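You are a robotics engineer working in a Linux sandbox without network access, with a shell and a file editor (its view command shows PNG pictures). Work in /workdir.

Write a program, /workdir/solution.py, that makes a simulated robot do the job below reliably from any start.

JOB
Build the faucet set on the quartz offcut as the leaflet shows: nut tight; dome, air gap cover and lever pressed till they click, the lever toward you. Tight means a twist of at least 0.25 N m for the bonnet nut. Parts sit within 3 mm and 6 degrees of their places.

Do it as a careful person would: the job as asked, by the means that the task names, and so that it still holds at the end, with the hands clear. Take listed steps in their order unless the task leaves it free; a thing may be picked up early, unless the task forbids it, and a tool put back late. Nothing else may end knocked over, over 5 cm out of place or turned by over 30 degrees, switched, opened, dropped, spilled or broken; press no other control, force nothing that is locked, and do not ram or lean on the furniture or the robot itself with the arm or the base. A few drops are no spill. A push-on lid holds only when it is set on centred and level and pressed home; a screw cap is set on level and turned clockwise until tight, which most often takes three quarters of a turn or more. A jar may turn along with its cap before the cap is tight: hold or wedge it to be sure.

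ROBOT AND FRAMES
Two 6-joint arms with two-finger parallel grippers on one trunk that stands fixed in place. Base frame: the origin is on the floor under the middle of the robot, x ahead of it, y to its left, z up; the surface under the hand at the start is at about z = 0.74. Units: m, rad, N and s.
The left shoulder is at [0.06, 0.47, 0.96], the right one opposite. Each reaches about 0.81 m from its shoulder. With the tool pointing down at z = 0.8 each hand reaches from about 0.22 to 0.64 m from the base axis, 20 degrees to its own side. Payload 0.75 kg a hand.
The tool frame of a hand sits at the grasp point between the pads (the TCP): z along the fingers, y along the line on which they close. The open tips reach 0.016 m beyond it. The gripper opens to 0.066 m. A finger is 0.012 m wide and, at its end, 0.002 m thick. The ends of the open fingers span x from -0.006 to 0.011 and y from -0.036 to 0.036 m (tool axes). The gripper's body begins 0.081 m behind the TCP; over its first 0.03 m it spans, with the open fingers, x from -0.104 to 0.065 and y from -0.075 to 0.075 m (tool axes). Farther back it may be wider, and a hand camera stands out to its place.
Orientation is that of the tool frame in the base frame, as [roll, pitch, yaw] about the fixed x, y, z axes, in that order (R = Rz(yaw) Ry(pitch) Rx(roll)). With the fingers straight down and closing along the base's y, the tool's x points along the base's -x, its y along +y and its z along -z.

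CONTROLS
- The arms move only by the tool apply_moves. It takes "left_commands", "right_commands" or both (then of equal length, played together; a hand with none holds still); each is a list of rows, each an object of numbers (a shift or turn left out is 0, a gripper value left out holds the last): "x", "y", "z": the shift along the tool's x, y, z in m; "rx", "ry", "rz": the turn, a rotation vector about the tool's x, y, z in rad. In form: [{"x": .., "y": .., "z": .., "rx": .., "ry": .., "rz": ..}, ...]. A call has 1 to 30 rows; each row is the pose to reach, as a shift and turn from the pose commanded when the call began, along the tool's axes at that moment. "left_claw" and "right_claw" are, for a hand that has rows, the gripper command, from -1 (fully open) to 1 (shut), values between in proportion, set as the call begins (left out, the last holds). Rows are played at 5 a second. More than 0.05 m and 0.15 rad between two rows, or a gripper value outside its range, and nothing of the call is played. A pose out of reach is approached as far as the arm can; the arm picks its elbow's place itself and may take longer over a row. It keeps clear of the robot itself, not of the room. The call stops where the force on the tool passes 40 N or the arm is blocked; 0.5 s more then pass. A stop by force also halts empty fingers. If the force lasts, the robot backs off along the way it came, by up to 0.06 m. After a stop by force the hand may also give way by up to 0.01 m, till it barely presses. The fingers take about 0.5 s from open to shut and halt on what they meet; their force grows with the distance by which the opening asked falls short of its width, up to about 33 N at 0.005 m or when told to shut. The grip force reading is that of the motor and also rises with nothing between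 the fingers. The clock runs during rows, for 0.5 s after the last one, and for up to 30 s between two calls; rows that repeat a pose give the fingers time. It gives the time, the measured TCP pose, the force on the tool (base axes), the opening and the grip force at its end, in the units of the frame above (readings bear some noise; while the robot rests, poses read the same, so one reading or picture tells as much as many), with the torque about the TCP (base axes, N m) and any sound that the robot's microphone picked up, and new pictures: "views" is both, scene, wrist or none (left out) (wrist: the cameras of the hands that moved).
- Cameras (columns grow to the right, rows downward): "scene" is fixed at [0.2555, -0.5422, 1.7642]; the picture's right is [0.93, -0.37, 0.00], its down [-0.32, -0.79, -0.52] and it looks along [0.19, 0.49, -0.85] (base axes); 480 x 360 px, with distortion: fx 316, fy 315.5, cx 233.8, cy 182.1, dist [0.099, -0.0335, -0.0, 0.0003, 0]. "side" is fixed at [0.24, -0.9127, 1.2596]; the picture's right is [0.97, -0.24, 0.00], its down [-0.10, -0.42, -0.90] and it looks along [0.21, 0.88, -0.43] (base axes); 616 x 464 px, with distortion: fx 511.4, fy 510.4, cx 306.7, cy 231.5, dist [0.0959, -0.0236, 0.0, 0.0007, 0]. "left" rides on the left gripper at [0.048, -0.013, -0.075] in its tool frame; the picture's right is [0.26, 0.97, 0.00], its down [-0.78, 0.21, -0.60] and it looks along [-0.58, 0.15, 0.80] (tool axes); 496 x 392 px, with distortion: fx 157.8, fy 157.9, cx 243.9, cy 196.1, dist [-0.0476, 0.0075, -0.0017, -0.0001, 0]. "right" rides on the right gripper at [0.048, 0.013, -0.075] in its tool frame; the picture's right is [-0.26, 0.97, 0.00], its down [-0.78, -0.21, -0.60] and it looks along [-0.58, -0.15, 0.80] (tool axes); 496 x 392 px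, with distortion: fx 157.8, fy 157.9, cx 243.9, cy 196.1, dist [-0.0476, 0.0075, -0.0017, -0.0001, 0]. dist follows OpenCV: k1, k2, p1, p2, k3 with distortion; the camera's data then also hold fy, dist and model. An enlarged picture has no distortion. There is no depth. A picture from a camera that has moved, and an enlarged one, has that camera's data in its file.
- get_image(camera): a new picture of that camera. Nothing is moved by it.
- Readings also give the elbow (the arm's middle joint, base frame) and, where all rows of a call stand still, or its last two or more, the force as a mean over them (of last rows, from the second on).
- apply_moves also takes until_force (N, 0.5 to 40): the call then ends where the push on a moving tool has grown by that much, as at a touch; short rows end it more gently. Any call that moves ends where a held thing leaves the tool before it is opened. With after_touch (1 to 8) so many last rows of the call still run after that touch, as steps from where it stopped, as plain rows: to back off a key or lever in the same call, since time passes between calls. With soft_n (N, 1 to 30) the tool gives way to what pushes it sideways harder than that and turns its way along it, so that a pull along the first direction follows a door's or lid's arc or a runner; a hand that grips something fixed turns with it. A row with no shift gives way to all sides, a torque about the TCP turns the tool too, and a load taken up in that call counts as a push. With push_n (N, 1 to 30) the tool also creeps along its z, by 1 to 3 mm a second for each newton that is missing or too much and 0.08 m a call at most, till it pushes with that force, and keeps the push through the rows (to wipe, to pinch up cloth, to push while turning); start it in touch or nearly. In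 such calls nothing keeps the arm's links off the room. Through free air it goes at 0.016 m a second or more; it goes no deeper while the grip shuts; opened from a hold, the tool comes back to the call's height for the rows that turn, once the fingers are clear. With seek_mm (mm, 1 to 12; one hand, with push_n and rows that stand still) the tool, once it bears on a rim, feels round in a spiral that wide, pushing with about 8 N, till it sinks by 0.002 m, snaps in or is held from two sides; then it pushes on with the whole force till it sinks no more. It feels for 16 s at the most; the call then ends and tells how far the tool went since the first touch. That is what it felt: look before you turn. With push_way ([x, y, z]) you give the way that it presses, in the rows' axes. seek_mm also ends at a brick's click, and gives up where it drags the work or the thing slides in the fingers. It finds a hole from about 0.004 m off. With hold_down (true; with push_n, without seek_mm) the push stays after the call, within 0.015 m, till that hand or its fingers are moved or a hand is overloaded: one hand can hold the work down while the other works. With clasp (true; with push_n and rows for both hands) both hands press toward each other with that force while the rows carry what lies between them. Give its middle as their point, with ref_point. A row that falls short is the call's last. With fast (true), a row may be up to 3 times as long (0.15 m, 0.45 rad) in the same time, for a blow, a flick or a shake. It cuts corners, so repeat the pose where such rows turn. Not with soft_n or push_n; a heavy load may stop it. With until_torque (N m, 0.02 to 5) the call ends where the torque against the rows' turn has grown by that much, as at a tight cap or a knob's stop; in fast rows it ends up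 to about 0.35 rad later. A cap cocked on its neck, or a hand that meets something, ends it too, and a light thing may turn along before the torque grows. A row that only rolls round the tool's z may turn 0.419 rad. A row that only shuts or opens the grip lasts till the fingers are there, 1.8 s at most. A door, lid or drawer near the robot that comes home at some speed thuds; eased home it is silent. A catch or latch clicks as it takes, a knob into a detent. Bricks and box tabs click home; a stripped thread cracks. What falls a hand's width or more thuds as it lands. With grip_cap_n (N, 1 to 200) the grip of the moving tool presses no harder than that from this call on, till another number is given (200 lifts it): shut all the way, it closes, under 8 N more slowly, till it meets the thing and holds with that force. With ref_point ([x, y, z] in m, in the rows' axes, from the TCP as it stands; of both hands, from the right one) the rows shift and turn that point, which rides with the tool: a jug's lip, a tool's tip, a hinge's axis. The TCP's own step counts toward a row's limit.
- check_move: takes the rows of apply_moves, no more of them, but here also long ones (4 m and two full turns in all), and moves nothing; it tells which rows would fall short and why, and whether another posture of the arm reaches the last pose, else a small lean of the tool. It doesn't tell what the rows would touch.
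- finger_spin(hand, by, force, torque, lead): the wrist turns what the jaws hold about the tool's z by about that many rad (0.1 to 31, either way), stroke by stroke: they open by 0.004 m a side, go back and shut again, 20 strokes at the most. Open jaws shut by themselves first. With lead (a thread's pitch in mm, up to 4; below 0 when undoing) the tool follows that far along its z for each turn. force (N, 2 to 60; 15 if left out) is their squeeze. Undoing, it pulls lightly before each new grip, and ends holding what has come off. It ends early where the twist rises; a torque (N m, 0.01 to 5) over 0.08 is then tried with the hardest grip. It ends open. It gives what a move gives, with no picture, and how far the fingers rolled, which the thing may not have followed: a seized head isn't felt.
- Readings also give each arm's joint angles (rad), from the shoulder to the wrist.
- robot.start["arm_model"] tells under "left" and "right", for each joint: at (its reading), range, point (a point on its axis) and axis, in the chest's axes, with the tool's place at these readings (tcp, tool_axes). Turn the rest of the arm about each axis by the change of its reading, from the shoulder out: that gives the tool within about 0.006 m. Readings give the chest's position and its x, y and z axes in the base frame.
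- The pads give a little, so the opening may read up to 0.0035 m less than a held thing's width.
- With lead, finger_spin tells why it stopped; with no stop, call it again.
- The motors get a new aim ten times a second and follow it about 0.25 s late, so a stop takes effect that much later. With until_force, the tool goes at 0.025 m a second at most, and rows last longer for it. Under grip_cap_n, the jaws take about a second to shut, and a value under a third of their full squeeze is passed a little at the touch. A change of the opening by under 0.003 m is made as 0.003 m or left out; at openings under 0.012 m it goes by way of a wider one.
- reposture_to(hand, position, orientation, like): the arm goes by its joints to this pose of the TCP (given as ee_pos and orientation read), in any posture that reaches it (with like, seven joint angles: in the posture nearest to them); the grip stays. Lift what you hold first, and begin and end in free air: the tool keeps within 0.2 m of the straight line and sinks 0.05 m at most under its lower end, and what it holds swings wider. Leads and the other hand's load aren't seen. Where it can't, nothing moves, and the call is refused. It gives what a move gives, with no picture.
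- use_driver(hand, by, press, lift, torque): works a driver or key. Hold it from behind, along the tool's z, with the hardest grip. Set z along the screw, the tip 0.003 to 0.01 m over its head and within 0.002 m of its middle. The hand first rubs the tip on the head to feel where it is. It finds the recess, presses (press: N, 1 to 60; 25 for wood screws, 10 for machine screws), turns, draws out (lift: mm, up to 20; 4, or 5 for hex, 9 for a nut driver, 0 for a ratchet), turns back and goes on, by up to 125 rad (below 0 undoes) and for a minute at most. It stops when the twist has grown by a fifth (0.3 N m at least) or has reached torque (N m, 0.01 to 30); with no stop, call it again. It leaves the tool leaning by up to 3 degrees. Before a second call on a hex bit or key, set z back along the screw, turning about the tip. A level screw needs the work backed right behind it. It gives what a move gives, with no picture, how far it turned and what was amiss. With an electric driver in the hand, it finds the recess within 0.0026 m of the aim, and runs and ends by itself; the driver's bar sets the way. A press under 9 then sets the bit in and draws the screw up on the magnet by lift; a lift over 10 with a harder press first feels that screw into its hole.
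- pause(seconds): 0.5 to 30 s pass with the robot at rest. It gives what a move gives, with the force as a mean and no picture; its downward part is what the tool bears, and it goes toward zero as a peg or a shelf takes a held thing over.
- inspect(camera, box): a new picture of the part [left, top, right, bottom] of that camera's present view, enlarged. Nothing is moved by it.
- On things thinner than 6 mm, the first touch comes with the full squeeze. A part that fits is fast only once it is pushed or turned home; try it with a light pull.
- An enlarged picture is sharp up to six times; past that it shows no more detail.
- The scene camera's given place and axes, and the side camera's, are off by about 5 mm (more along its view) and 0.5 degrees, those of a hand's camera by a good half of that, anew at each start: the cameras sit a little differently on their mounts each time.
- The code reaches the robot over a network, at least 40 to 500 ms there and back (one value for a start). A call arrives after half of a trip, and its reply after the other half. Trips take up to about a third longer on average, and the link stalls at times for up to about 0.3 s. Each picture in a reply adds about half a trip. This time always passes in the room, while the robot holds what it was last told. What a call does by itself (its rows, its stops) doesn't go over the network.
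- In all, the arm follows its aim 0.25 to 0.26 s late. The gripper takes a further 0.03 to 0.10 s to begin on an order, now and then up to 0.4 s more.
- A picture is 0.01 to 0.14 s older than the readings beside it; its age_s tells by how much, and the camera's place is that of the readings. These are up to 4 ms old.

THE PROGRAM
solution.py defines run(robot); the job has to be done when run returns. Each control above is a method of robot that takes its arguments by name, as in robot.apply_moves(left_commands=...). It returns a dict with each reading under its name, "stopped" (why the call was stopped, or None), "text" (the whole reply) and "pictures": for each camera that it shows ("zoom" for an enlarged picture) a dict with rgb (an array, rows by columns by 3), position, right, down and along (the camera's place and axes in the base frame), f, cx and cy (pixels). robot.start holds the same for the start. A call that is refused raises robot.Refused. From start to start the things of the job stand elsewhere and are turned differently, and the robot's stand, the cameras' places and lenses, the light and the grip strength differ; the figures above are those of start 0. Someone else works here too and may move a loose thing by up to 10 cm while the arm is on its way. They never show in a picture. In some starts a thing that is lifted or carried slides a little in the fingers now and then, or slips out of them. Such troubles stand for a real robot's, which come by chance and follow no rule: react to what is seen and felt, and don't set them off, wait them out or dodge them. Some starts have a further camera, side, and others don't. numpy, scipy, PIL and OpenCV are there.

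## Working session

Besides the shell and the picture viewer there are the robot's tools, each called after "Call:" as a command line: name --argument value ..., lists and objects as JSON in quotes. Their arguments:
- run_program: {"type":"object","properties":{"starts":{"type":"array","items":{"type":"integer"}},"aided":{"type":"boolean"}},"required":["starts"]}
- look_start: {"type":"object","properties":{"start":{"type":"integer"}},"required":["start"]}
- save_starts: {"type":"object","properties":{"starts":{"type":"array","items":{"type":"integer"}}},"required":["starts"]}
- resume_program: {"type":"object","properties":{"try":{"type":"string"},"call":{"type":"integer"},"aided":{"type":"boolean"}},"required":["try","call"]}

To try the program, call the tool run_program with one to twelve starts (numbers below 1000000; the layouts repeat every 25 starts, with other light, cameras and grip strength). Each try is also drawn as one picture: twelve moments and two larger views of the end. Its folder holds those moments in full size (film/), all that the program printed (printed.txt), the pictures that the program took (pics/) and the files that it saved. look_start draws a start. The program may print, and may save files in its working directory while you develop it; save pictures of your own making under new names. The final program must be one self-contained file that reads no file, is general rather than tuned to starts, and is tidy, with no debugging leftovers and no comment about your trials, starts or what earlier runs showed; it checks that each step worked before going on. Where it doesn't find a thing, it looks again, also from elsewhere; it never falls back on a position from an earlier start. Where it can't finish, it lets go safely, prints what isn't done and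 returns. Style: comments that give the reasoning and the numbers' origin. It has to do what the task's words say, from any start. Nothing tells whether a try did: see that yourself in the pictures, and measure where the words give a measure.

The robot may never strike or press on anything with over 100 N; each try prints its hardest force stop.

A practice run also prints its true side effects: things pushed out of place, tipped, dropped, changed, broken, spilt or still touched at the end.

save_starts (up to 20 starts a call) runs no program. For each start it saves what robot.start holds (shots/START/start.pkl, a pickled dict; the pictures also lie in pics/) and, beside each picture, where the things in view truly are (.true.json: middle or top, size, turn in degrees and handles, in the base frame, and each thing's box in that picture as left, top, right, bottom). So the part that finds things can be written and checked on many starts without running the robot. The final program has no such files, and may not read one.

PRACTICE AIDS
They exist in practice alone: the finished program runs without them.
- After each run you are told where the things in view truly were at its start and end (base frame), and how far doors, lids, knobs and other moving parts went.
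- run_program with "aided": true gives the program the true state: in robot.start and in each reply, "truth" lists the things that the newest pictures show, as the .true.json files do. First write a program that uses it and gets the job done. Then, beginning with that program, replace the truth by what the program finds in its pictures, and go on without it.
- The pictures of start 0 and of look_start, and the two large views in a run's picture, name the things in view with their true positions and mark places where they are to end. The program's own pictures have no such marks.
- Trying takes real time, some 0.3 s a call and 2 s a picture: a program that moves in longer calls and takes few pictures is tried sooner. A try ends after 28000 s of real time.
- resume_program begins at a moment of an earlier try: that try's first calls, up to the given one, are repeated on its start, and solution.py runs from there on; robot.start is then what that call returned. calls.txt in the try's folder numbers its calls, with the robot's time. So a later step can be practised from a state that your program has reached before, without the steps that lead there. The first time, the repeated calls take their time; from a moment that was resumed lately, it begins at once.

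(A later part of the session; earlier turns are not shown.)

```bash
cd /workdir; cat src/g_plan.py
```

```text
# ----------------------------------------------------------------------------
# The workplace: what stands in the way, ways round it, and plans to bring a
# part to its seat
# ----------------------------------------------------------------------------

# A carry: by which arm and grasp, where to, and whether that is the seat.
Leg = namedtuple("Leg", "arm grasp site final")


class Workplace:
    def __init__(self, robot):
        self.robot = robot
        self.arms = [Arm(robot, "left"), Arm(robot, "right")]
        self.parts = kit()
        self.leaflet = [(LEAFLET, pose(y * Y)) for y in (-0.2, 0.2)]     # till it is found: wherever it may be
        # The part in a hand: which, its pose in the tool's frame, and the grasp that was aimed at.
        self.held, self.hold, self.grasp, self.holder = None, None, None, None

    def scene(self, without=None):
        """Everything solid, as (shape, pose)."""
        parts = [(part.shape, part.T) for part in self.parts if part.T is not None and part is not without]
        return [(SLAB, IDENTITY), (STANDS, IDENTITY)] + self.leaflet + parts

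    def cloud(self, without=None):
        return np.vstack([apply(T, shape.cloud) for shape, T in self.scene(without)])

    @staticmethod
    def headroom(arm, tools, opening=WIDEST):
        """How far the hand is above the board or the table, and off the robot's own base."""
        corners = np.vstack([fingers(round(opening / MM)).hull[::12], arm.palm.hull[::4]]
                            + [hull.corners for hull in arm.palm.solids + fingers(round(opening / MM), 2).solids])
        points = corners @ tools[..., :3, :3].swapaxes(-1, -2) + tools[..., None, :3, 3]
        # By check_move, the arm keeps the hand beyond x = 0.2 m or above z = 0.85 m.
        x, _, z = np.moveaxis(apply(arm.root @ inverse(arm.base), points), -1, 0)
        return np.minimum(points[..., 2] - floor(points), np.maximum(x - 0.205, z - 0.855)).min(-1)

    @staticmethod
    def room(arm, tool, cloud, opening=WIDEST, limit=0.04):
        """How far the hand is from the nearest point of the cloud."""
        return gap(fingers(round(opening / MM)).solids + arm.palm.solids, tool, cloud, limit)

    def route(self, arm, goal, opening):
        """The risk and the corners of the safest way to a posture. The arm is raised
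        at the shoulder as far as it takes to pass over everything; under an
        overhang it steps aside first."""
        def clearances(q):
            tools = arm.tool(q)
            room = np.minimum([self.room(arm, tool, cloud, opening) for tool in tools], self.headroom(arm, tools))
            if self.held and arm is self.holder:
                points = np.array([apply(tool @ self.hold, self.held.shape.cloud[::5]) for tool in tools])
                room = np.minimum(room, np.minimum(tree.query(points, distance_upper_bound=0.05)[0],
                                                   points[..., 2] - floor(points)).min(1))
            return room

        def risk(corners):
            """The share of the clearance wanted that is missing at the worst spot."""
            q = np.vstack([np.linspace(a, b, 2 + int(np.abs((b - a) * [1, 1, 1, 0.4, 0.4, 0.4]).max() / 0.025))
                           for a, b in pairwise(corners)])
            # The ends may be tight; elsewhere 25 mm cover the lag and corners cut.
            wanted = np.minimum((tight - 3 * MM + 0.25 * norm(arm.tool(q)[:, None, :3, 3] - places)).min(1), 25 * MM)
            return ((wanted - clearances(q)) / (np.maximum(wanted, 0) + 5 * MM)).max()

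        def lifted(q, height):
            place = arm.tool(q)[:3, 3]
            return q - np.eye(6)[1] * max(height - place[2], 0) / norm((place - arm.base[:3, 3])[:2])

        def way_out(end):
            if risk([end, lifted(end, 0.21)]) < 0.15:
                return end
            steps = arm.joints(moved(arm.tool(end), 0.045 * np.vstack([spin(Z, YAWS[2::3])[..., 0], Z])))
            return min([end, *steps[awkwardness(steps) < np.inf]], key=lambda q: risk([end, q, lifted(q, 0.21)]))

        cloud, ends = self.cloud(self.held), np.array([arm.q, goal])
        tree, least, best = cKDTree(cloud), np.inf, None
        tight, places = clearances(ends), arm.tool(ends)[:, :3, 3]
        for aside in False, True:
            first, last = map(way_out, ends) if aside else ends
            for height in -1, 0.06, 0.11, 0.16, 0.21, 0.27:
                corners = np.array([ends[0], first, lifted(first, height), lifted(last, height), last, ends[1]])
                if least > 0:
                    least, best = min((least, best), (risk(corners), corners), key=lambda choice: choice[0])
            if least < 0.15:
                break
        if aside: note("   risky", risk=least, aside=[bool(np.any(best[0] != best[1])), bool(np.any(best[4] != best[5]))], tight=tight * 1000)
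        return least, [corner for before, corner in pairwise(best) if np.any(corner != before)] or [goal]

    def travel(self, arm, goal, opening=None):
        """Goes to a posture, with the other arm drawn back; slowly if the way is narrow."""
        for other in self.arms:
            if other is not arm and not other.parked and goal is not PARKED:
                self.travel(other, PARKED)
        if not arm.aim_known:
            with suppress(self.robot.Refused):
                arm.synchronise()
        risk, corners = self.route(arm, goal, max(arm.width, opening or 0))
        arm.follow(corners, speed=0.2 if risk < 0.35 else 0.07, rest=1, opening=opening)
        if np.abs(arm.q - goal).max() > 0.1:
            raise Trouble(f"the {arm.side} arm falls short")

    def viewpoints(self, arm, point, distances, slants=(0, 20, 40, 55)):
        """Postures, best first, from which the hand camera sees a point past its
        fingers: it does along the tool's z."""
        azimuth = bearing(point - arm.base[:3, 3])
        distance, slant, turn, roll = (grid.ravel() for grid in np.meshgrid(
            distances, np.array(slants) * DEG, np.arange(-90, 91, 30) * DEG, [0, -0.8, 0.8]))
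        R = pointing(azimuth + turn, slant - 0.1, roll)
        eyes = point - distance[:, None] * (R @ unit([-0.1, 0, 1]))
        tools = pose(eyes - R @ arm.mount[:3, 3], R)
        q = arm.joints(tools)
        cost = awkwardness(q) + 0.1 * np.abs(turn) + 0.1 * np.abs(roll) + distance
        cloud = self.cloud(self.held)
        for k in np.argsort(cost):
            if (np.isfinite(cost[k]) and self.headroom(arm, tools[k]) > 0.04 and self.room(arm, tools[k], cloud) > 0.035
                    and unhidden(eyes[k], point[None], self.leaflet)[0]):
                yield q[k]

    def stagings(self, part):
        """Free places to set a part down for a new grip: near the middle of each
        arm's reach, and between the two, where the other arm can take over."""
        tree = cKDTree(self.cloud(part)[:, :2])
        spots = np.array([(x, y, 0) for x in (-205, -100, -40, 20) for y in range(-400, 401, 40)]) * MM
        spots[:, 2] = floor(spots)
        poses = []
        for anchor in apply(self.arms[1].base @ inverse(self.arms[1].root), [(0.34, 0, 0), (0.42, 0.3, 0), (0.42, -0.3, 0)]):
            found = 0
            for spot in spots[np.argsort(norm((spots - anchor)[:, :2]))]:
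                free = []
                for T in (pose(spot, spin(Z, yaw)) @ rest for rest in part.rests() for yaw in YAWS):
                    points = apply(T, part.shape.cloud[::7])
                    low = points[points[:, 2] < spot[2] + 14 * MM]
                    margin = low[:, None] + 8 * MM * np.array([X, -X, Y, -Y])
                    if (tree.query(points[:, :2])[0].min() > 25 * MM and np.all(floor(margin) == spot[2])
                            and low[:, 0].min() > TABLE_EDGE * MM + 0.03 and not part.overhung(T)):
                        free.append(T)
                poses += free
                found += bool(free)
                if found == 2:
                    break
        return poses

    def efforts(self, arm, tools, rise, opening):
        """The awkwardness of tool poses and of lifting from them; endless where
        the hand would be in the table."""
        effort = np.full(len(tools), np.inf)
        for rows in np.array_split(np.flatnonzero(tools[:, 2, 2] < 0.2), 1 + len(tools) // 3000):
            effort[rows] = awkwardness(arm.joints(tools[rows]))
            rows = rows[np.isfinite(effort[rows])]
            effort[rows] = (effort[rows] + awkwardness(arm.joints(raised(tools[rows], rise[rows])))) / 2
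            effort[rows[self.headroom(arm, tools[rows], opening) < -0.7 * MM]] = np.inf
        return effort + 0.4 * angle_between(tools[:, :3, 2], -Z) ** 2

    def makeshifts(self, part):
        """Grasps for a part that lies badly, far off or hemmed in: on any of its
        bands and up to 22 degrees askew. They only serve to fetch it."""
        R = pointing(*(grid.ravel() for grid in np.meshgrid(YAWS, TILTS[4:11], np.arange(-90, 91, 15) * DEG)))
        cloud, grasps = self.cloud(part), []
        cloud = cloud[norm(cloud - part.middle) < 0.3]
        for hold in part.bands * bool(part.weight):
            askew = np.abs(R[:, :, 1] @ part.T[:3, :3] @ hold.axis)
            for pad in PAD, PINCH:
                tools, opening = pose(apply(part.T, hold.centre) - R @ pad, R), min(2 * hold.radius + 0.012, WIDEST)
                for arm in self.arms:
                    cost = self.efforts(arm, tools, np.full(len(R), part.lift), opening) + 8 * askew ** 2 + 4 * R[:, 2, 1] ** 2
                    good = (grasp for k in np.argsort(cost) if cost[k] < np.inf and askew[k] < 0.38
                            and self.room(arm, tools[k], cloud, opening, 6 * MM) > MM
                            for grasp in grasps_on(part.shape, hold, part.T[:3, :3].T @ R[k], pad, 1.5 + 16 * askew[k] ** 2,
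                                                   firm=False, spare=12, up=part.T[2, :3]) if not grasp.back)
                    grasps += islice(good, 12)
        return grasps

    def plan(self, part, shunned=(), direct=True):
        """The first leg of the cheapest way to the seat, if there is one with up to
        two stops for a new grip. A part in the hand starts out with the grip as it is."""
        grasps = part.grasps + ([self.grasp._replace(pose=inverse(self.hold))] if self.held else [])
        cost, leg = self.search(part, grasps, [], shunned, direct)
        # A leg costs 2, so a stop can only pay against a dearer plan.
        if cost > 4.5:
            grasps = grasps if self.held else grasps + self.makeshifts(part)
            cost, leg = self.search(part, grasps, self.stagings(part), shunned, direct)
        return leg

    def search(self, part, grasps, stagings, shunned, direct):
        """Reach is worked out for all grasps at all sites at once. Collisions take
        longer, so only the plan in the lead is checked for them, till one stays
        in the lead."""
        poses, pads, widths, openings, costs, firm, backs = map(np.array, zip(*grasps))
        yaws = [0] if part.facing == "keyed" else YAWS
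        sites = np.array([self.holder.tool() @ self.hold if self.held else part.T]
                         + [part.seat @ pose(R=spin(Z, yaw)) for yaw in yaws] + stagings)
        final = np.arange(1, 1 + len(yaws))
        rise = np.full(len(sites), part.lift)
        rise[final] = part.clear - part.seat[2, 3] + 12 * MM
        drop = overreach(poses) * firm * (np.arange(len(sites)) > 0)[:, None]
        # Round parts give the same tool pose many times over; each is judged once.
        keys = (sites.swapaxes(1, 2) @ np.sin(np.arange(16) ** 2).reshape(4, 4)).reshape(-1, 16) @ poses.reshape(-1, 16).T
        _, first, same = np.unique((keys + drop).round(11), return_index=True, return_inverse=True)
        same = same.reshape(keys.shape)

        def tools(k):
            s, g = divmod(first[k], len(grasps))
            return raised(sites[s] @ poses[g], drop[s, g])

        chunks = np.array_split(np.arange(len(first)), 1 + len(first) // 10000)
        cost = np.array([np.concatenate([self.efforts(arm, tools(k), rise[first[k] // len(grasps)], openings.max())
                                         for k in chunks])[same] for arm in self.arms]) + costs / 2
        # A pinch hardly resists turning about the line between the fingertips.
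        offset = part.centre - (poses[:, :3, :3] @ pads[..., None])[..., 0] - poses[:, :3, 3]
        cost += (part.weight * (sites[:, 2, :3] @ np.cross(poses[:, :3, 1], offset).T) / 0.015) ** 2
        cost[:, final] += np.where(firm, 0, np.inf)
        if part.facing == "swivels":
            cost[:, final] += (0.6 * (np.abs(yaws) > 0.01) + 0.6 * np.abs(part.misturn(yaws)))[:, None]
        starts = sites[0] @ poses
        cost[:, 0] += 4 * starts[:, 2, 1] ** 2       # the fingers come down best when they close level
        cost[:, 0, backs * sites[0, 2, 2] > 9 * MM] = np.inf
        for arm, tool in shunned:
            cost[self.arms.index(arm), 0] += 1.5 * (norm(rotvec(inverse(starts) @ tool)) < 20 * DEG)
        checked = set()
        if self.held:
            a = self.arms.index(self.holder)
            cost[:, 0] = np.inf
            cost[a, 0, -1] = 0
            checked.add((a, same[0, -1]))

        # On its post, what the part rests on is left out: the fingertips are meant to come close to it.
        cloud = self.cloud(part)
        aside = norm(cloud[:, :2] - part.seat[:2, 3])
        tree = cKDTree(cloud[(aside > 0.035) & (cloud[:, 2] > MM)])
        beneath = (aside < 0.05) & (cloud[:, 2] < max(part.seat[2, 3], 0) + MM)
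        for s in final:
            cost[:, s] += np.inf if tree.query(apply(sites[s], part.shape.cloud))[0].min() < 8 * MM else 0

        while True:
            total, legs = self.cheapest(cost, final, direct)
            fresh = {(a, same[s, g]): g for a, g, *ends in legs for s in ends if (a, same[s, g]) not in checked}
            if not legs:
                return total, None
            if not fresh:
                note("   plan", legs=[(self.arms[a].side, "" if firm[g] else "makeshift", int(np.arccos(-(sites[s0] @ poses[g])[2, 2]) / DEG), int(np.arccos(-(sites[s1] @ poses[g])[2, 2]) / DEG), (sites[s1][:2, 3] * 1000).round().tolist(), int(bearing(sites[s1][:3, 0]) / DEG), round(cost[a, s0, g], 1), round(cost[a, s1, g], 1)) for a, g, s0, s1 in legs])
                a, g, _, s = legs[0]
                return total, Leg(self.arms[a], grasps[g], sites[s], s in final)
            for (a, k), g in fresh.items():
                on_post = part.on_post(sites[first[k] // len(grasps)])
                near = cloud[(norm(cloud - apply(tools(k), -0.08 * Z)) < 0.2) & ~(beneath & on_post)]
                stages = [(raised(tools(k) @ pose(-back * Z), height), opening) for height in (0, 0.015, 0.035)
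                          for back, opening in {(0, widths[g]), (0, openings[g]), (backs[g], openings[g])}]
                room = min(self.room(self.arms[a], tool, near, opening, 6 * MM) for tool, opening in stages)
                cost[a, same == k] += np.inf if room < -0.5 * MM else 3 * (1 - room / (6 * MM)) ** 2
            checked |= set(fresh)

    @staticmethod
    def cheapest(cost, final, direct):
        """The least cost and its legs (arm, grasp, from, to), for costs by arm, site and grasp; site 0 is the start."""
        best, least = [], np.inf
        resting, history = np.r_[0, np.full(cost.shape[1] - 1, np.inf)], []
        for _ in range(3):
            taking = resting[:, None] + cost
            origin = taking.argmin(1)
            arriving = (taking.min(1)[:, None] + cost + 2).transpose(1, 0, 2).reshape(cost.shape[1], -1)
            history.append((origin, arriving.argmin(1)))
            resting = arriving.min(1)
            if resting[final].min() < least and (direct or len(history) > 1):
                site, least, best = final[resting[final].argmin()], resting[final].min(), []
                for origin, choice in reversed(history):
                    a, g = divmod(choice[site], cost.shape[2])
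                    best.insert(0, (a, g, origin[a, g], site))
                    site = origin[a, g]
            resting[:final[-1] + 1] = np.inf
        return least, best

    def sweep(self, part, grasps, turn):
        """The arm and grasp that can turn a mounted part farthest about its axis,
        up to the given turn, and how far that is."""
        steps = np.linspace(0, turn, 2 + int(abs(turn) / (5 * DEG)))
        tools = (part.T @ pose(R=spin(Z, steps)))[:, None] @ np.array([grasp.pose for grasp in grasps])
        cloud, choices = self.cloud(part), []
        for arm in self.arms:
            effort = awkwardness(arm.joints(tools)).T
            for g, count in enumerate(np.cumprod(effort < 0.9, 1).sum(1)):
                if count > 1:
                    choices.append((effort[g, :count].mean() + grasps[g].cost - count / 4, arm, g, count))
        for _, arm, g, count in sorted(choices, key=lambda choice: choice[0]):
            if all(self.room(arm, tool, cloud, grasps[g].opening, 6 * MM) > 3 * MM for tool in tools[:count, g]):
                return arm, grasps[g], steps[count - 1]
        raise Trouble(f"no hand can turn the {part.name}")
```

```bash
cd /workdir; cat src/e_arm.py; cat src/c_models.py
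```

```text
# ----------------------------------------------------------------------------
# An arm's kinematics, in a frame at its shoulder. The joints are waist,
# shoulder, elbow, forearm roll, wrist pitch and tool roll, with the right
# arm's signs for both arms.
# ----------------------------------------------------------------------------

# From robot.start["arm_model"]: the upper arm runs 0.3 m with a 0.06 m crank.
UPPER, CRANK, FOREARM, HAND = np.hypot(0.3, 0.06), np.arctan2(0.06, 0.3), 0.3, 0.1997
# Joint stiffness (N m a rad), from the lag and the force read in pressing on the table.
STIFFNESS = np.array([43.0, 265, 227, 78, 37, 10.4])
PARKED = np.array([0, -0.45, 1.95, 0, 1.5, 0])      # straight ahead, drawn in, fingers down


def links(q):
    """For joint angles (..., 6): the joints' points and axes, and the tool's pose."""
    waist = spin(Z, q[..., 0])
    fore = waist @ spin(Y, q[..., 1] + q[..., 2])
    rolled = fore @ spin(Z, q[..., 3])
    hand = rolled @ spin(Y, q[..., 4]) @ spin(Z, q[..., 5])
    elbow = UPPER * (waist @ spin(Y, q[..., 1] + CRANK))[..., 2]
    wrist = elbow + FOREARM * fore[..., 2]
    points = [0 * elbow, 0 * elbow, elbow, wrist, wrist, wrist]
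    axes = [waist[..., 2], waist[..., 1], waist[..., 1], fore[..., 2], rolled[..., 1], hand[..., 2]]
    return np.stack(points, -2), np.stack(axes, -2), pose(wrist + HAND * hand[..., 2], hand)


def angles(T):
    """Joint angles for tool poses (..., 4, 4), elbow up and wrist bent down."""
    wrist = T[..., :3, 3] - HAND * T[..., :3, 2]
    bend = np.arccos(np.clip((norm(wrist) ** 2 - UPPER ** 2 - FOREARM ** 2) / (2 * UPPER * FOREARM), -1, 1))
    lean = np.arctan2(norm(wrist[..., :2]), wrist[..., 2]) - np.arctan2(
        FOREARM * np.sin(bend), UPPER + FOREARM * np.cos(bend))
    M = (spin(Z, bearing(wrist)) @ spin(Y, lean + bend)).swapaxes(-1, -2) @ T[..., :3, :3]
    return np.stack([bearing(wrist), lean - CRANK, bend + CRANK, bearing(M[..., 2]),
                     np.arccos(np.clip(M[..., 2, 2], -1, 1)), np.arctan2(M[..., 2, 1], -M[..., 2, 0])], -1)


def pointing(azimuth, tilt, roll=0.0):
    """The tool's axes with the fingers leaning from straight down toward an azimuth."""
    return spin(Z, azimuth) @ spin(Y, np.pi - np.asarray(tilt)) @ spin(Z, roll)


def leverage(q):
    """Each joint's torque (N m) from the arm's weight, taken as 0.8 kg at the
    elbow, at the wrist and in the middle of the hand."""
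    points, axes, T = links(q)
    wrist = points[..., 3, :]
    torque = np.zeros(q.shape)
    for place, joints in (points[..., 2, :], 2), (wrist, 3), ((wrist + T[..., :3, 3]) / 2, 5):
        torque[..., :joints] += np.sum(axes * np.cross(place[..., None, :] - points, -7.85 * Z), -1)[..., :joints]
    return torque


def awkwardness(q):
    """A cost for postures: nothing in the easy range, endless out of bounds.

    The bounds keep 0.06 rad or more inside the joints' ranges, and away from the
    stretched elbow and the straight wrist, where the arm moves erratically.
    """
    low, easy_low = np.array([[-1.6, -1.2, 0.68, -2.6, 0.22, -2.95], [-1.4, -0.9, 1.05, -1.2, 0.55, -2.5]])
    high, easy_high = np.array([[1.6, 1.16, 2.75, 2.6, 2.09, 2.95], [1.4, 0.95, 2.4, 1.2, 1.85, 2.5]])
    excess = np.maximum(np.maximum((easy_low - q) / (easy_low - low), (q - easy_high) / (high - easy_high)), 0)
    return np.where(excess.max(-1) > 1, np.inf, (excess ** 2).sum(-1))


# ----------------------------------------------------------------------------
# An arm. All poses outside this class are in the slab's frame.
# ----------------------------------------------------------------------------

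class Arm:
    """One arm, moved by its joint angles.

    Two kinds of error are taken out here. The readings are off the truth by
    what `terms` holds, which is found from pictures of the slab and of the
    fingertips. And each joint lags behind its aim, by an amount that depends
    on the way it last moved.
    """

    # The terms: the shoulder's place and turn; offsets of the five joints after
    # the waist; sag of four joints (rad a N m); the camera's shift and turn on
    # its mount. Their spreads follow the task's figures for these errors.
    SPREAD = np.r_[0.1, 0.1, 0.01, 0.004, 0.004, 0.2, 0.008, 0.008, 0.045, 0.045, 0.045,
                   0.0005, 0.0012, 0.003, 0.005, [0.003] * 3, [0.005] * 3]

    def __init__(self, robot, side):
        self.robot, self.side = robot, side
        start = robot.start
        self.root = pose(np.add(start["chest position"], start["arm_model"][side]["point"][1]))
        self.lens, self.clicks = start["pictures"][side], 0
        self.take(start)
        self.mount = inverse(self.root @ self.read) @ Picture(self.lens).T
        self.palm = palm(np.sign(self.mount[1, 3]))
        self.aim, self.spring, self.grip, self.aim_known = self.read, np.zeros(6), WIDEST, False
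        self.sightings, self.tips = [], None
        self.assume(IDENTITY)

    def take(self, reply):
        self.reply = reply
        self.read = inverse(self.root) @ pose(
            reply[self.side + "_ee_pos"], Rotation.from_euler("xyz", reply[self.side + "_orientation"]).as_matrix())
        self.q, self.width = angles(self.read), reply[self.side + "_width"]
        self.clicks += "snap" in str(reply.get("heard"))

    @property
    def parked(self):
        return np.abs(self.q - PARKED).max() < 0.1

    # Calibration

    def assume(self, slab):
        """Starts the calibration from a rough pose of the slab in the base frame."""
        self.expected = np.r_[difference(inverse(slab) @ self.root, IDENTITY), np.zeros(15)]
        self.terms, self.sightings = self.expected, []
        self.covariance = np.diag(self.SPREAD ** 2)

    def reframe(self, slab):
        """Takes a new pose of the slab for the frame."""
        change = np.r_[difference(inverse(slab) @ self.base, IDENTITY) - self.terms[:6], np.zeros(15)]
        self.terms, self.expected = self.terms + change, self.expected + change

    @property
    def base(self):
        return pose(self.terms[:3], rot(self.terms[3:6]))

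    @staticmethod
    def slack(q, terms):
        """True joint angles less those read."""
        return np.r_[0, terms[6:11]] + np.r_[0, terms[11:15], 0] * leverage(q)

    def tool(self, q=None, terms=None):
        """Where the tool truly is at these readings."""
        q, terms = self.q if q is None else q, self.terms if terms is None else terms
        return pose(terms[:3], rot(terms[3:6])) @ links(q + self.slack(q, terms))[2]

    def seat(self, terms):
        """The camera in the tool's frame."""
        return moved(self.mount, terms[15:18], terms[18:])

    def camera(self, q=None):
        return self.tool(q) @ self.seat(self.terms)

    def joints(self, T):
        """The readings at which the tool truly is at T."""
        true = angles(inverse(self.base) @ T)
        return true - self.slack(true - self.slack(true, self.terms), self.terms)

    def learn(self, picture, T, information, tips=False):
        """Adds a fitted pose of the slab (or of the fingertips) and solves for the terms anew."""
        # What the terms leave unexplained: about 0.4 mm and 0.1 degrees at the camera.
        lever = np.eye(6)
        lever[:3, 3:] = np.cross(np.eye(3), T[:3, 3] - picture.eye).T
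        covariance = np.linalg.inv(information) + lever @ np.linalg.inv(doubt(0.4 * MM, 0.002)) @ lever.T
        sighting = picture.q, inverse(picture.T) @ T, np.linalg.cholesky(np.linalg.inv(covariance)).T
        if tips:
            self.tips = sighting
        else:
            self.sightings.append(sighting)

        def misfits(terms):
            rows = [self.tips[2] @ difference(self.seat(terms) @ self.tips[1], IDENTITY)]
            if self.sightings:
                q, seen, scale = map(np.array, zip(*self.sightings))
                slab = self.tool(q, terms) @ self.seat(terms) @ seen
                rows.extend((scale @ np.hstack([slab[:, :3, 3], rotvec(slab)])[..., None])[..., 0])
            return np.array(rows)

        prior = np.diag(self.SPREAD ** -2.0)
        for robust in False, False, True, True:
            misfit = misfits(self.terms)
            J = np.array([(misfits(self.terms + 1e-6 * e) - misfit).ravel() / 1e-6 for e in np.eye(21)]).T
            # A picture that was fitted wrongly loses its say.
            weight = np.repeat(1 / (1 + robust * (norm(misfit) / 4) ** 4), 6)
            self.covariance = np.linalg.inv(prior + J.T @ (weight[:, None] * J))
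            self.terms = self.terms - self.covariance @ (J.T @ (weight * misfit.ravel())
                                                         + prior @ (self.terms - self.expected))

    # Moving

    @staticmethod
    def lag(q, way):
        """Aim less reading for joints that have just moved the given way (rad):
        friction and uncompensated weight, measured over moves in free air."""
        torque = leverage(q)
        half = np.array([0.003, 0.007, 0.010, 0.004, 0.0045, 0.007]) + np.abs(torque) * [0, 0.0005, 0, 0, 0, 0]
        return way * half - torque * [0, 0.0021, 0.002, 0, 0.003, 0]

    def synchronise(self):
        """Makes the commanded pose, from which all rows count, a known one."""
        aim, T = self.read, self.root @ self.read
        self.take(self.robot.reposture_to(hand=self.side, position=T[:3, 3].tolist(), like=self.reply[self.side + "_joint angles"],
                                          orientation=Rotation.from_matrix(T[:3, :3]).as_euler("xyz").tolist()))
        self.aim, self.spring, self.aim_known = aim, np.zeros(6), True

    def play(self, aims, opening=None, may_stop=False, **options):
        """Plays commanded tool poses as rows."""
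        if opening is not None:
            self.grip = opening
            options[self.side + "_claw"] = float(np.clip(1 - 2 * opening / WIDEST, -1, 1))
        while len(aims):
            # A call takes 30 rows, and a rotation vector flips at half a turn.
            rows = inverse(self.aim) @ aims[:30]
            rows = rows[:max(1, np.cumprod(norm(rotvec(rows)) < 2.8).sum())]
            batch, aims = aims[:len(rows)], aims[len(rows):]
            options[self.side + "_commands"] = [dict(zip(("x", "y", "z", "rx", "ry", "rz"), row)) for row in
                                                np.hstack([rows[:, :3, 3], rotvec(rows)]).tolist()]
            self.take(self.robot.apply_moves(**options))
            self.aim = batch[-1]
            if self.reply["stopped"]:
                # The robot now aims at the pose in which it stopped, and may have sagged since.
                self.aim, self.spring, self.aim_known = self.read, np.zeros(6), False
                if may_stop:
                    return
                raise Trouble(self.reply["stopped"])

    def follow(self, corners, speed=0.2, force=(0, 0, 0), rest=0, friction=1, **options):
        """Goes through the given readings, along straight lines in joint space.

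        The joints are springs: aiming past a pose by just their deflections
        gives the tool a chosen force there (N) without tipping it.
        """
        q, aim = self.q, angles(self.aim)
        # More than twice the friction is a push on something, which isn't to build up.
        lag, path = np.clip(aim - q - self.spring, self.lag(q, -2), self.lag(q, 2)), []
        for corner in corners:
            step = corner - q
            way = np.sign(step)
            # A joint that already pulls harder than expected keeps its pull over
            # a small step; one that hardly has to move isn't reversed.
            gap = self.lag(corner, friction * way) - lag
            lag = lag + gap * np.clip(np.abs(step) / np.where(gap * way > 0, 0.0015, 0.04), 0, 1)
            self.spring = self.deflection(corner, force)
            goal = corner + lag + self.spring
            probe = links(np.linspace(aim, goal, 9))[2]
            turns = norm(rotvec(inverse(probe[:-1]) @ probe[1:]))
            # Five rows a second; a row may turn 0.15 rad.
            count = 8 * max(norm(np.diff(probe[:, :3, 3], axis=0)).max() * 5 / speed, turns.max() / min(0.13, speed))
            path.extend(np.linspace(aim, goal, 1 + max(1, int(np.ceil(count))))[1:])
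            q, aim = corner, goal
        self.play(links(np.array(path + [aim] * rest))[2], **options)

    def bear(self, q, force=(0, 0, 0), twist=(0, 0, 0), way=0):
        """Bears on what the tool touches at the readings q, with a force and a
        twist. Only joints that are given a way to move are pulled against their
        friction, which counts toward the 40 N stop."""
        self.spring = self.deflection(q, force, twist)
        aim, goal = angles(self.aim), q + self.lag(q, way) + self.spring
        rows = 2 + int(norm(difference(links(goal)[2], self.aim) * [1, 1, 1, 0.1, 0.1, 0.1]) / 0.012)
        self.play(links(np.vstack([np.linspace(aim, goal, rows)[1:], goal]))[2], may_stop=True)

    def deflection(self, q, force, twist=(0, 0, 0)):
        points, axes, T = links(q)
        return (np.cross(axes, apply(T, PAD) - points) @ (force @ self.base[:3, :3]) + axes @ (twist @ self.base[:3, :3])) / STIFFNESS

    def line(self, T):
        """Readings along the straight way from here to T, a centimetre or 6 degrees apart."""
        here = self.tool()
        way = difference(T, here)
        steps = np.linspace(0, 1, 2 + int(max(norm(way[:3]) / 0.01, norm(way[3:]) / 0.1)))[1:, None]
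        return self.joints(moved(here, steps * way[:3], steps * way[3:]))

    def settle(self, T, within):
        """Repeats a move till the tool is at T. Upright, twice the error is allowed;
        and as sticking joints scatter by about 1 mm, a little more after each try."""
        for allowed in within * np.linspace(1, 1.7, 8):
            if norm(difference(T, self.tool()) * [1, 1, 0.5, 0.05, 0.05, 0.05]) < allowed:
                return
            # Over so short a way, the joints show only this share of their friction.
            self.follow([self.joints(T)], speed=0.04, rest=1, friction=np.array([1, 0.7, 0.4, 0.5, 0.4, 0.6]))

    def set_grip(self, opening, rows=3, **options):
        self.play(np.array([self.aim] * rows), opening, **options)

    # Seeing

    def find_tips(self):
        """Ties the camera to the open fingertips."""
        picture = self.look(apply(self.tool(), [3 * MM, 0, 5 * MM]), 0.04)
        picture.T, picture.scene = self.mount, []
        T, information = fit([picture], TIPS, IDENTITY, doubt(3 * MM, 0.005), (16, 10, 6, 3, 1.5))
        note("tips", picture, [(TIPS, T)], support=picture.support(TIPS, T), off=difference(T, IDENTITY) * 1000)
        self.learn(picture, T, information, tips=True)

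    def look(self, point, radius):
        """An enlarged picture round a point, posed by the calibration."""
        x = apply(inverse(self.camera()), point)
        flat = x[:2] / max(x[2], 0.01)
        k1, k2 = self.lens["dist"][:2]
        square = min(flat @ flat, 4)
        size = np.array(self.lens["rgb"].shape[1::-1])
        middle = flat * (1 + k1 * square + k2 * square ** 2) * self.lens["f"] + [self.lens["cx"], self.lens["cy"]]
        # Past six times there is no more detail.
        half = size * np.clip(radius / norm(x) * (1 + square) ** 0.75 * self.lens["f"] / size[1], 1 / 12, 1 / 2)
        middle = np.clip(middle, half, size - half)
        box = np.r_[middle - half, middle + half].round().astype(int).tolist()
        picture = Picture(self.robot.inspect(camera=self.side, box=box)["pictures"]["zoom"])
        # The joints creep on at rest, so the picture's own place is the latest reading.
        self.read = pose((inverse(self.root) @ picture.T @ inverse(self.mount))[:3, 3], self.read[:3, :3])
        picture.q = self.q = angles(self.read)
        picture.T = self.camera()
        picture.scene = [(fingers(round(self.width / MM)), self.tool())]
        return picture


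# ----------------------------------------------------------------------------
# The kit, in mm, as measured in enlarged pictures. A part's frame has its
# origin on the axis at the bottom, z up, and its front (tube, key, handle,
# nozzle) toward -x: the way it stands in the finished set.
# ----------------------------------------------------------------------------

FINE = 1.5 * MM

BASE_RING = Shape(Turned("chrome", [(21.9, 0, 0.7), (29, 0, 0.7), (29, 5), (26.8, 9.8, 1), (21.9, 9.8, 1)], step=FINE))
BEARING_RING = Shape(Turned("white", [(21.9, 0, 1), (27, 0, 1), (27, 3.2, 0.3), (26.2, 4), (22.9, 4, 0.3),
                                      (21.9, 3, 1)], step=FINE))
RINGS = BASE_RING, BEARING_RING
SPOUT = Shape(Turned("chrome", [(22, 0, 0.5), (27, 0, 1), (27, 48, 1), (22, 48, 1)]),
              rod("chrome", 10, (-25, 0, 20.4), (-167, 0, 73)), rod("chrome", 10, (-164, 0, 75), (-180, 0, 64)),
              Turned("chrome", [(0, 44.7), (11, 44.7, 1), (11, 64, 0.5), (0, 64)], at=(-180, 0, 0)))
CARTRIDGE = Shape(Turned("blue", [(0, 0), (15.9, 0, 0.5), (17.35, 1.5), (17.35, 35.3, 0.7), (15.4, 36.6, 0.3),
                                  (12.45, 36.6, 0.7), (12.45, 53.7, 0.7), (10.5, 55.2, 0.3), (0, 55.2)], step=FINE),
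                  block("white", (-4.4, 4.4), (-4.4, 4.4), (55.2, 73), step=FINE),
                  Hull("red", [(x, side * y, z) for x in (-20.5, -17) for side in (1, -1)
                               for y, z in ((0.8, 12), (2.6, 16), (2.6, 24.5))], step=FINE))
NUT = Shape(Turned("brass", [(22, 0, 1), (26.35, 0, 1), (26.35, 24, 1), (13, 24, 1), (13, 20, 0.5), (22, 20)],
                   step=FINE))
DOME = Shape(Turned("chrome", [(22, 0, 1), (26.2, 0, 1), (26.2, 8), (24.1, 11.5), (21, 13.2), (13.2, 14.2, 1),
                               (13.2, 0, 0.3)], step=FINE))
LEVER = Shape(Turned("chrome", [(0, 0), (19.5, 0, 1), (19.5, 19), (16, 24.6, 1), (0, 24.6)]),
              Hull("chrome", [(x, y, z - d) for x, z in ((-17, 21.2), (-97, 34)) for y in (-8.1, 8.1) for d in (0, 6)]))
COVER = Shape(Turned("chrome", [(0, 44), (20.1, 44), (20.1, 0), (22.5, 0, 1), (22.5, 46), (20.1, 52, 1), (0, 52)]),
              Turned("dark", [(0, 43), (19.5, 43), (19.5, 0, 1), (20, 0), (20, 44), (0, 44)]))
PUMP = Shape(Turned("white", [(0, 0), (3.1, 0), (5.6, 2.5), (5.6, 44.5), (0, 44.5)], step=FINE),
             Turned("chrome", [(0, 44.5), (12.9, 44.5, 1), (12.9, 59, 1), (5.1, 59, 0.7), (5.1, 75, 0.7),
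                               (12.9, 75, 1), (12.9, 88), (11.4, 89.5, 1), (0, 89.5)], step=FINE),
             rod("chrome", 3.5, (-12, 0, 84), (-60, 0, 82)), rod("chrome", 3.3, (-59, 0, 83), (-66, 0, 74)))

# The slab with what is fixed to it: the faucet body, the air gap's stub and
# the soap flange. The origin is on the body's axis in the slab's top face.
SIDE, SLAB_X, SLAB_Y = 95, 60, 140
SLAB = Shape(block("quartz", (-SLAB_X, SLAB_X), (-SLAB_Y, SLAB_Y), (-30, 0), step=4 * MM),
             Turned("brass", [(0, 0), (21.1, 0, 1), (21.1, 17.9, 1), (21.1, 20.1, 1), (21.1, 46.9, 1), (21.1, 49.1, 1),
                              (21.1, 74.5), (19.6, 76, 0.7), (19, 76, 0.7), (17.8, 74.8, 0.5), (17.8, 51), (0, 51)]),
             Turned("white", [(0, 0), (24, 0, 1), (24, 3, 0.5), (18.6, 3, 1), (18.6, 39, 0.5), (15.5, 42, 0.3),
                              (0, 42)], at=(0, SIDE, 0)),
             Turned("chrome", [(0, 0), (19.4, 0, 1), (19.4, 14, 1), (8.7, 14, 1), (6, 11.5, 1), (6, 1), (0, 1)],
                    at=(0, -SIDE, 0)))
POSTS = Shape(*SLAB.solids[1:])


def peg(x, y, radius, height):
    return Turned("wood", [(0, -55), (radius, -55, 0.5), (radius, height - 55, 1), (0, height - 55)], (x, y, 0),
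                  step=3 * MM)


# The kit board under the slab, with its stands, in the slab's frame.
BOARD_X, BOARD_Y, BOARD_TOP, TABLE_TOP, TABLE_EDGE = (-150, 170), (-440, 440), -55.5, -67.5, -290
BOARD = Shape(block("wood", BOARD_X, BOARD_Y, (TABLE_TOP, BOARD_TOP), step=8 * MM))
RING_PEGS = np.array([(-75, y, -48) for y in (215, 300, 385)])      # where a ring rests on a peg's shoulder
LEVER_PEG = np.array([120, -215, -50])
STANDS = Shape(peg(70, 215, 20.5, 33), peg(70, 395, 11.5, 44), peg(120, -215, 16, 5), peg(120, -215, 5, 18),
               peg(120, -300, 16, 43), *(peg(x, y, r, h) for x, y, _ in RING_PEGS for r, h in ((24, 7), (20, 11))))
# The A3 leaflet leans back on its easel, somewhere along the back of the board.
LEAFLET = Shape(Hull("white", [(x, y, z) for x, z in ((188, -67), (340, 200), (400, -67)) for y in (-213, 213)],
                     step=8 * MM))


# ----------------------------------------------------------------------------
# The gripper, in mm along the tool's axes, from the task's figures and from
# pictures that one hand took of the other
# ----------------------------------------------------------------------------

WIDEST = 0.066
# Cuts through a finger: z, the span in x, and the span in y beyond half the opening.
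FINGER_CUTS = [(16, (-1.3, 8.4), (0.2, 1.9)), (-20, (-13.6, 16.5), (3.3, 15.6)), (-36, (-24, 20), (4, 22)),
               (-52, (-33, 30), (5, 26)), (-75, (-26, 21), (6, 25))]
PAD = np.array([3.5, 0, 8]) * MM       # the middle of a fingertip's solid end
PINCH = np.array([5, 0, 13]) * MM      # where the tapered fingers bear on a part


@lru_cache(maxsize=64)
def fingers(opening_mm, cuts=len(FINGER_CUTS)):
    return Shape(*(Hull("black", [(x, side * (opening_mm / 2 + y), z) for z, xs, ys in pair for x in xs for y in ys],
                        crease=0, step=(1 if cuts == 2 else 6) * MM)
                   for side in (1, -1) for pair in zip(FINGER_CUTS, FINGER_CUTS[1:cuts])))


TIPS = Shape(*fingers(round(WIDEST / MM), 2).solids)
TIPS.edges = TIPS.edges[TIPS.edges[:, 2] > -17 * MM]        # without the cut where the model ends


@lru_cache(maxsize=2)
def palm(camera_side):
    """The rail, the wrist, the hand camera on its stalk and the bracket opposite."""
    coarse = dict(step=10 * MM)
    return Shape(block("black", (-30, 20), (-75, 75), (-105, -75), **coarse),
                 block("black", (-34, 30), (-35, 35), (-215, -105), **coarse),
                 block("black", (20, 65), (-2 * camera_side, 32 * camera_side), (-96, -68), **coarse),
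                 block("black", (-125, -30), (-26, 26), (-148, -92), **coarse))
```

```bash
cd /workdir; sed -n 96,270p src/f_search.py
```

```text
def comb(pictures, shapes):
    """Likely poses on the slab, in the same form. Colours tell nothing on the speckled grey
    quartz, so each stance is tried every 2 mm against the edges of all pictures at once."""
    shifts, found = np.mgrid[-19:20:2, -19:20:2, :1].reshape(3, -1).T * MM, []
    for place in np.mgrid[-40:41:40, -120:121:40, :1].reshape(3, -1).T * MM:
        for shape in shapes * all(picture.inside(picture.project(place), -20) for picture in pictures):
            for R, lowest in zip(*stances(shape)):
                T = pose(place - np.r_[(R @ shape.middle)[:2], lowest], R)
                scores = sum(picture.evidence(shape, T, shifts) for picture in pictures)
                found.append((scores.max(), shape, moved(T, shifts[scores.argmax()]), None, (0, 0)))
    return found


def likeness(pictures, shape, T):
    """How well pictures bear out a pose, edges and colours counting for 1 each.
    A mere corner of a part in view isn't believed."""
    support, count = np.array([picture.support(shape, T) for picture in pictures]).T
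    area, agreed = sum(picture.colouring(shape, T).sum(1) for picture in pictures)
    return support @ count / (count.sum() + 20) + agreed / (area + 30 * MM * MM)


def alike(shape, A, B):
    """Whether two poses are about the same."""
    axes = [0, 2] if shape in (SPOUT, LEVER, PUMP) else [2]
    return norm(apply(A, shape.middle) - apply(B, shape.middle)) < 12 * MM and norm((A - B)[:3, axes].T).max() < 0.3


def rested(shape, T):
    """T set exactly upright or level where a flat top leaves it no other way
    to be, and how far the pose may then be doubted."""
    points = apply(T, shape.hull)
    levels = floor(points[points[:, 2] < points[:, 2].min() + 6 * MM])
    tilt = np.arccos(np.clip(T[2, 2], -1, 1))
    exact = np.round(tilt / (np.pi / 2)) * np.pi / 2
    middle = apply(T, shape.middle)
    for place in RING_PEGS * MM:
        if shape in RINGS and tilt < 25 * DEG and norm((middle - place)[:2]) < 8 * MM:
            return pose(np.r_[middle[:2], place[2]]), doubt([0.003, 0.003, 0.0007], 0.015)
    if shape in (SPOUT, PUMP) or np.ptp(levels) > 0 or abs(tilt - exact) > 14 * DEG or (shape is LEVER and exact):
        return T, doubt_about(pose(middle), T, [0.005, 0.005, 0.003], [0.06, 0.06, 0.1])
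    T = orbit(T, middle, (exact - tilt) * unit(np.cross(Z, T[:3, 2])))
    bare = levels[0] - 12 * MM < points[:, 2].min() < levels[0] + 12 * MM and norm((STANDS.cloud - middle)[:, :2]).min() > 0.015
    T = dropped(shape, T) if bare else T
    turns = [0.015, 0.015, 0.1] if exact != np.pi / 2 else [0.015, 0.1, 0.1]
    frame = pose(middle, spin(Z, bearing(T[:3, 2]) + np.pi / 2))
    return T, doubt_about(frame, T, [0.005, 0.005, 0.001 if bare else 0.003], turns)


def key_shown(pictures, T):
    """How much of the cartridge's red key is in sight at the pose T, and how much of that is red (mm^2)."""
    return sum(picture.colouring(CARTRIDGE, T)[:, RED] for picture in pictures) / MM ** 2


def keyed(pictures, T):
    """The cartridge's pose T, turned about its axis to match the red key and the square stem."""
    def merit(turn):
        U = T @ pose(R=spin(Z, turn))
        support = sum(picture.support(CARTRIDGE, U)[0] for picture in pictures)
        return key_shown(pictures, U) @ [-1, 2.5] + 100 * support - 0.1 * abs(turn)

    return T @ pose(R=spin(Z, max(np.arange(-180, 180, 10) * DEG, key=merit)))


def vents_shown(pictures, T):
    """How many more of the air gap cover's twelve vents show at the pose T than end over end.

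    Its outline is much the same either way, but the vents are thin lines 9 to
    21 mm from its mouth. Glints make lines too; those run on past the middle.
    """
    normals = spin(Z, np.arange(360) * DEG)[..., 0]
    heights = np.array([15, 26, 52 - 15])[:, None] + np.linspace(-3, 3, 5)
    wall = apply(T, (22.5 * normals + heights[..., None, None] * Z) * MM)
    count = 0
    for picture in pictures:
        pixels = picture.project(wall)
        seen = (np.sum(unit(picture.eye - wall) * (normals @ T[:3, :3].T), -1) > 0.25) & picture.inside(pixels)
        seen &= unhidden(picture.eye, wall.reshape(-1, 3), picture.scene).reshape(seen.shape)
        tones = np.log(sample(picture.rgb, pixels) + 12.0).mean(1)
        lines = np.sqrt(np.maximum(np.sum((tones - np.roll(tones, 3, 1)) * (tones - np.roll(tones, -3, 1)), -1), 0))
        lines = ramp(lines[::2] - lines[1], 0.02, 0.15) * seen.all((0, 1))
        count += np.subtract(*lines.reshape(2, 12, 30).sum(1).max(1))
    return count


def unmistakable(pictures, shape, T):
    """Whether the pictures show the marks that tell the pose T from others with the same outline."""
    if shape is CARTRIDGE:
        return key_shown(pictures, T)[1] > 10
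    # A close view from the side shows three to five vents.
    return shape is not COVER or vents_shown(pictures, T) > 1.5


def nozzle_turned(pictures, T):
    """The upright pump's pose T, turned to where its nozzle shows.

    The thin chrome tube has hardly any outline, but its reflections run along
    it as stripes. So each way is scored by the share of the pictures' slopes
    that stay the same along it: 1 or more for the nozzle, under 0.7 elsewhere.
    """
    turns = np.arange(-180, 180, 0.5) * DEG
    lines = apply(T, np.linspace((-16, 0, 83.8), (-57, 0, 82.1), 30) * MM @ spin(Z, turns).swapaxes(1, 2))
    score = np.zeros(len(turns))
    for picture in pictures:
        aside = unit(np.cross(lines[:, -1:] - lines[:, :1], lines - picture.eye))
        pixels = picture.project(lines[:, :, None] + np.linspace(-3, 3, 9)[:, None] * MM * aside[:, :, None])
        seen = unhidden(picture.eye, lines.reshape(-1, 3), picture.scene).reshape(len(turns), -1, 1) & picture.inside(pixels)
        dx, dy = (sample(slope[..., 0], pixels) * SLOPE_UNIT * seen for slope in picture.slopes)
        along = unit(pixels[:, -1:] - pixels[:, :1])
        across = dx * along[..., 1] - dy * along[..., 0]
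        score += (across.mean(1) ** 2).mean(1) / ((dx ** 2 + dy ** 2).mean((1, 2)) + 0.01 ** 2)
    return T @ pose(R=spin(Z, turns[score.argmax()])) if score.max() > 0.7 else T


def recognise(pictures, shapes, guesses, on_slab):
    """Yields (shape, pose) for those of the shapes that are found. The surest
    goes first, and claims its pixels from the rest."""
    def judged(shape, T, views):
        return Find(shape, T, views, likeness(views, shape, T), sum(p.evidence(shape, T, np.zeros((1, 3)))[0] for p in views))

    def outdone(f):
        # A bit of a part, or of a larger one, may well look very much like the part.
        return any(g.shape is f.shape or norm(apply(f.T, f.shape.middle) - apply(g.T, g.shape.middle)) < g.shape.radius
                   for g in fitted if g.evidence > 1.8 * abs(f.evidence))

    shapes, tried, fitted = list(shapes), [], []
    if on_slab:
        tries = comb(pictures, list(set(shapes)))
    else:
        tries = [t for picture in pictures for t in scan(picture, set(shapes))]
        guesses = guesses + [(ring, pose(place * MM)) for ring in RINGS for place in RING_PEGS] + [(LEVER, pose(LEVER_PEG * MM))]
    tries = [(9, shape, T, None, (0, 0)) for shape, T in guesses] + sorted(tries, key=lambda t: -t[0])
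    while shapes:
        for score, shape, T, picture, (u, v) in tries:
            middle = pose(apply(T, shape.middle))
            views = [p for p in pictures if p.inside(p.project(middle[:3, 3]), -2 * p.f * shape.radius)]
            if (score > 0.6 and shape in shapes and views and (picture is None or picture.free[v, u])
                    and sum(f.shape is shape for f in fitted) < 6 + 2 * (shape in RINGS)
                    and not any(other is shape and alike(shape, T, U) for other, U in tried)):
                prior = doubt_about(middle, T, [0.01, 0.01, 0.005], [0.15, 0.15, 0.2])
                U = fit([picture], shape, T, prior, (4, 2.5, 1.5))[0] if picture else T
                U = fit(views, shape, U, prior, (6, 4, 2), T)[0]
                U = fit(views, shape, *rested(shape, U), (3, 2, 1.2))[0]
                tried += [(shape, T), (shape, U)]
                fitted.append(judged(shape, U, views))
        # Right fits have a likeness of 0.85 to 1.6, and nearly all wrong ones less than 0.8.
        # The quartz passes for any grey part, though, and its speckles give an evidence of up to 1.5 a view.
        fitted = [f for f in fitted if f.like > 0.8 and f.evidence > (2.5 * len(f.views) if on_slab else 1)]
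        if not fitted:
            return
        shape, T, views, like, evidence = max((f for f in fitted if not outdone(f)), key=lambda f: f.like + 0.15 * np.log(max(f.evidence, 1)))
        if shape is CARTRIDGE:
            T = fit(views, shape, *rested(shape, keyed(views, T)), (3, 2, 1.2))[0]
        if shape is COVER and vents_shown(views, T) < 0:
            T = fit(views, shape, *rested(shape, T @ orbit(IDENTITY, shape.middle, np.pi * X)), (6, 4, 2, 1.2))[0]
        note("   found", shape=SHAPES[id(shape)], like=like, ev=evidence, next=[round(f.like, 2) for f in fitted if f.shape is shape and not alike(shape, T, f.T)], T=np.r_[apply(T, shape.middle) * 1000, np.arccos(T[2, 2]) / DEG, bearing(T[:3, 0]) / DEG])
        yield shape, T
        shapes.remove(shape)
        for picture in views:
            picture.claim([(shape, T)])
            picture.scene.append((shape, T))
        fitted = [judged(*f[:3]) if norm((f.T - T)[:3, 3]) < 0.25 else f for f in fitted
                  if f.shape in shapes and not alike(shape, T, f.T)]


def leaflet_place(pictures):
    """The leaflet's pose: where along the board its lower part shows no wood."""
    sheet = np.array([(190 + 0.56 * h, y, h - 67) for h in (10, 30, 50, 70) for y in range(-208, 209, 4)]) * MM
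    shifts = np.arange(-300, 301, 2)[:, None] * MM * Y
    score = -norm(shifts)
    for picture in pictures:
        pixels = picture.project(sheet + shifts[:, None])
        u, v = np.moveaxis(np.clip(pixels, 0, picture.size - 1).astype(int), -1, 0)
        score = score + ((picture.colours[GREY, v, u] - 0.4) * (picture.free[v, u] & picture.inside(pixels))).sum(1)
    return pose(shifts[score.argmax()])
```

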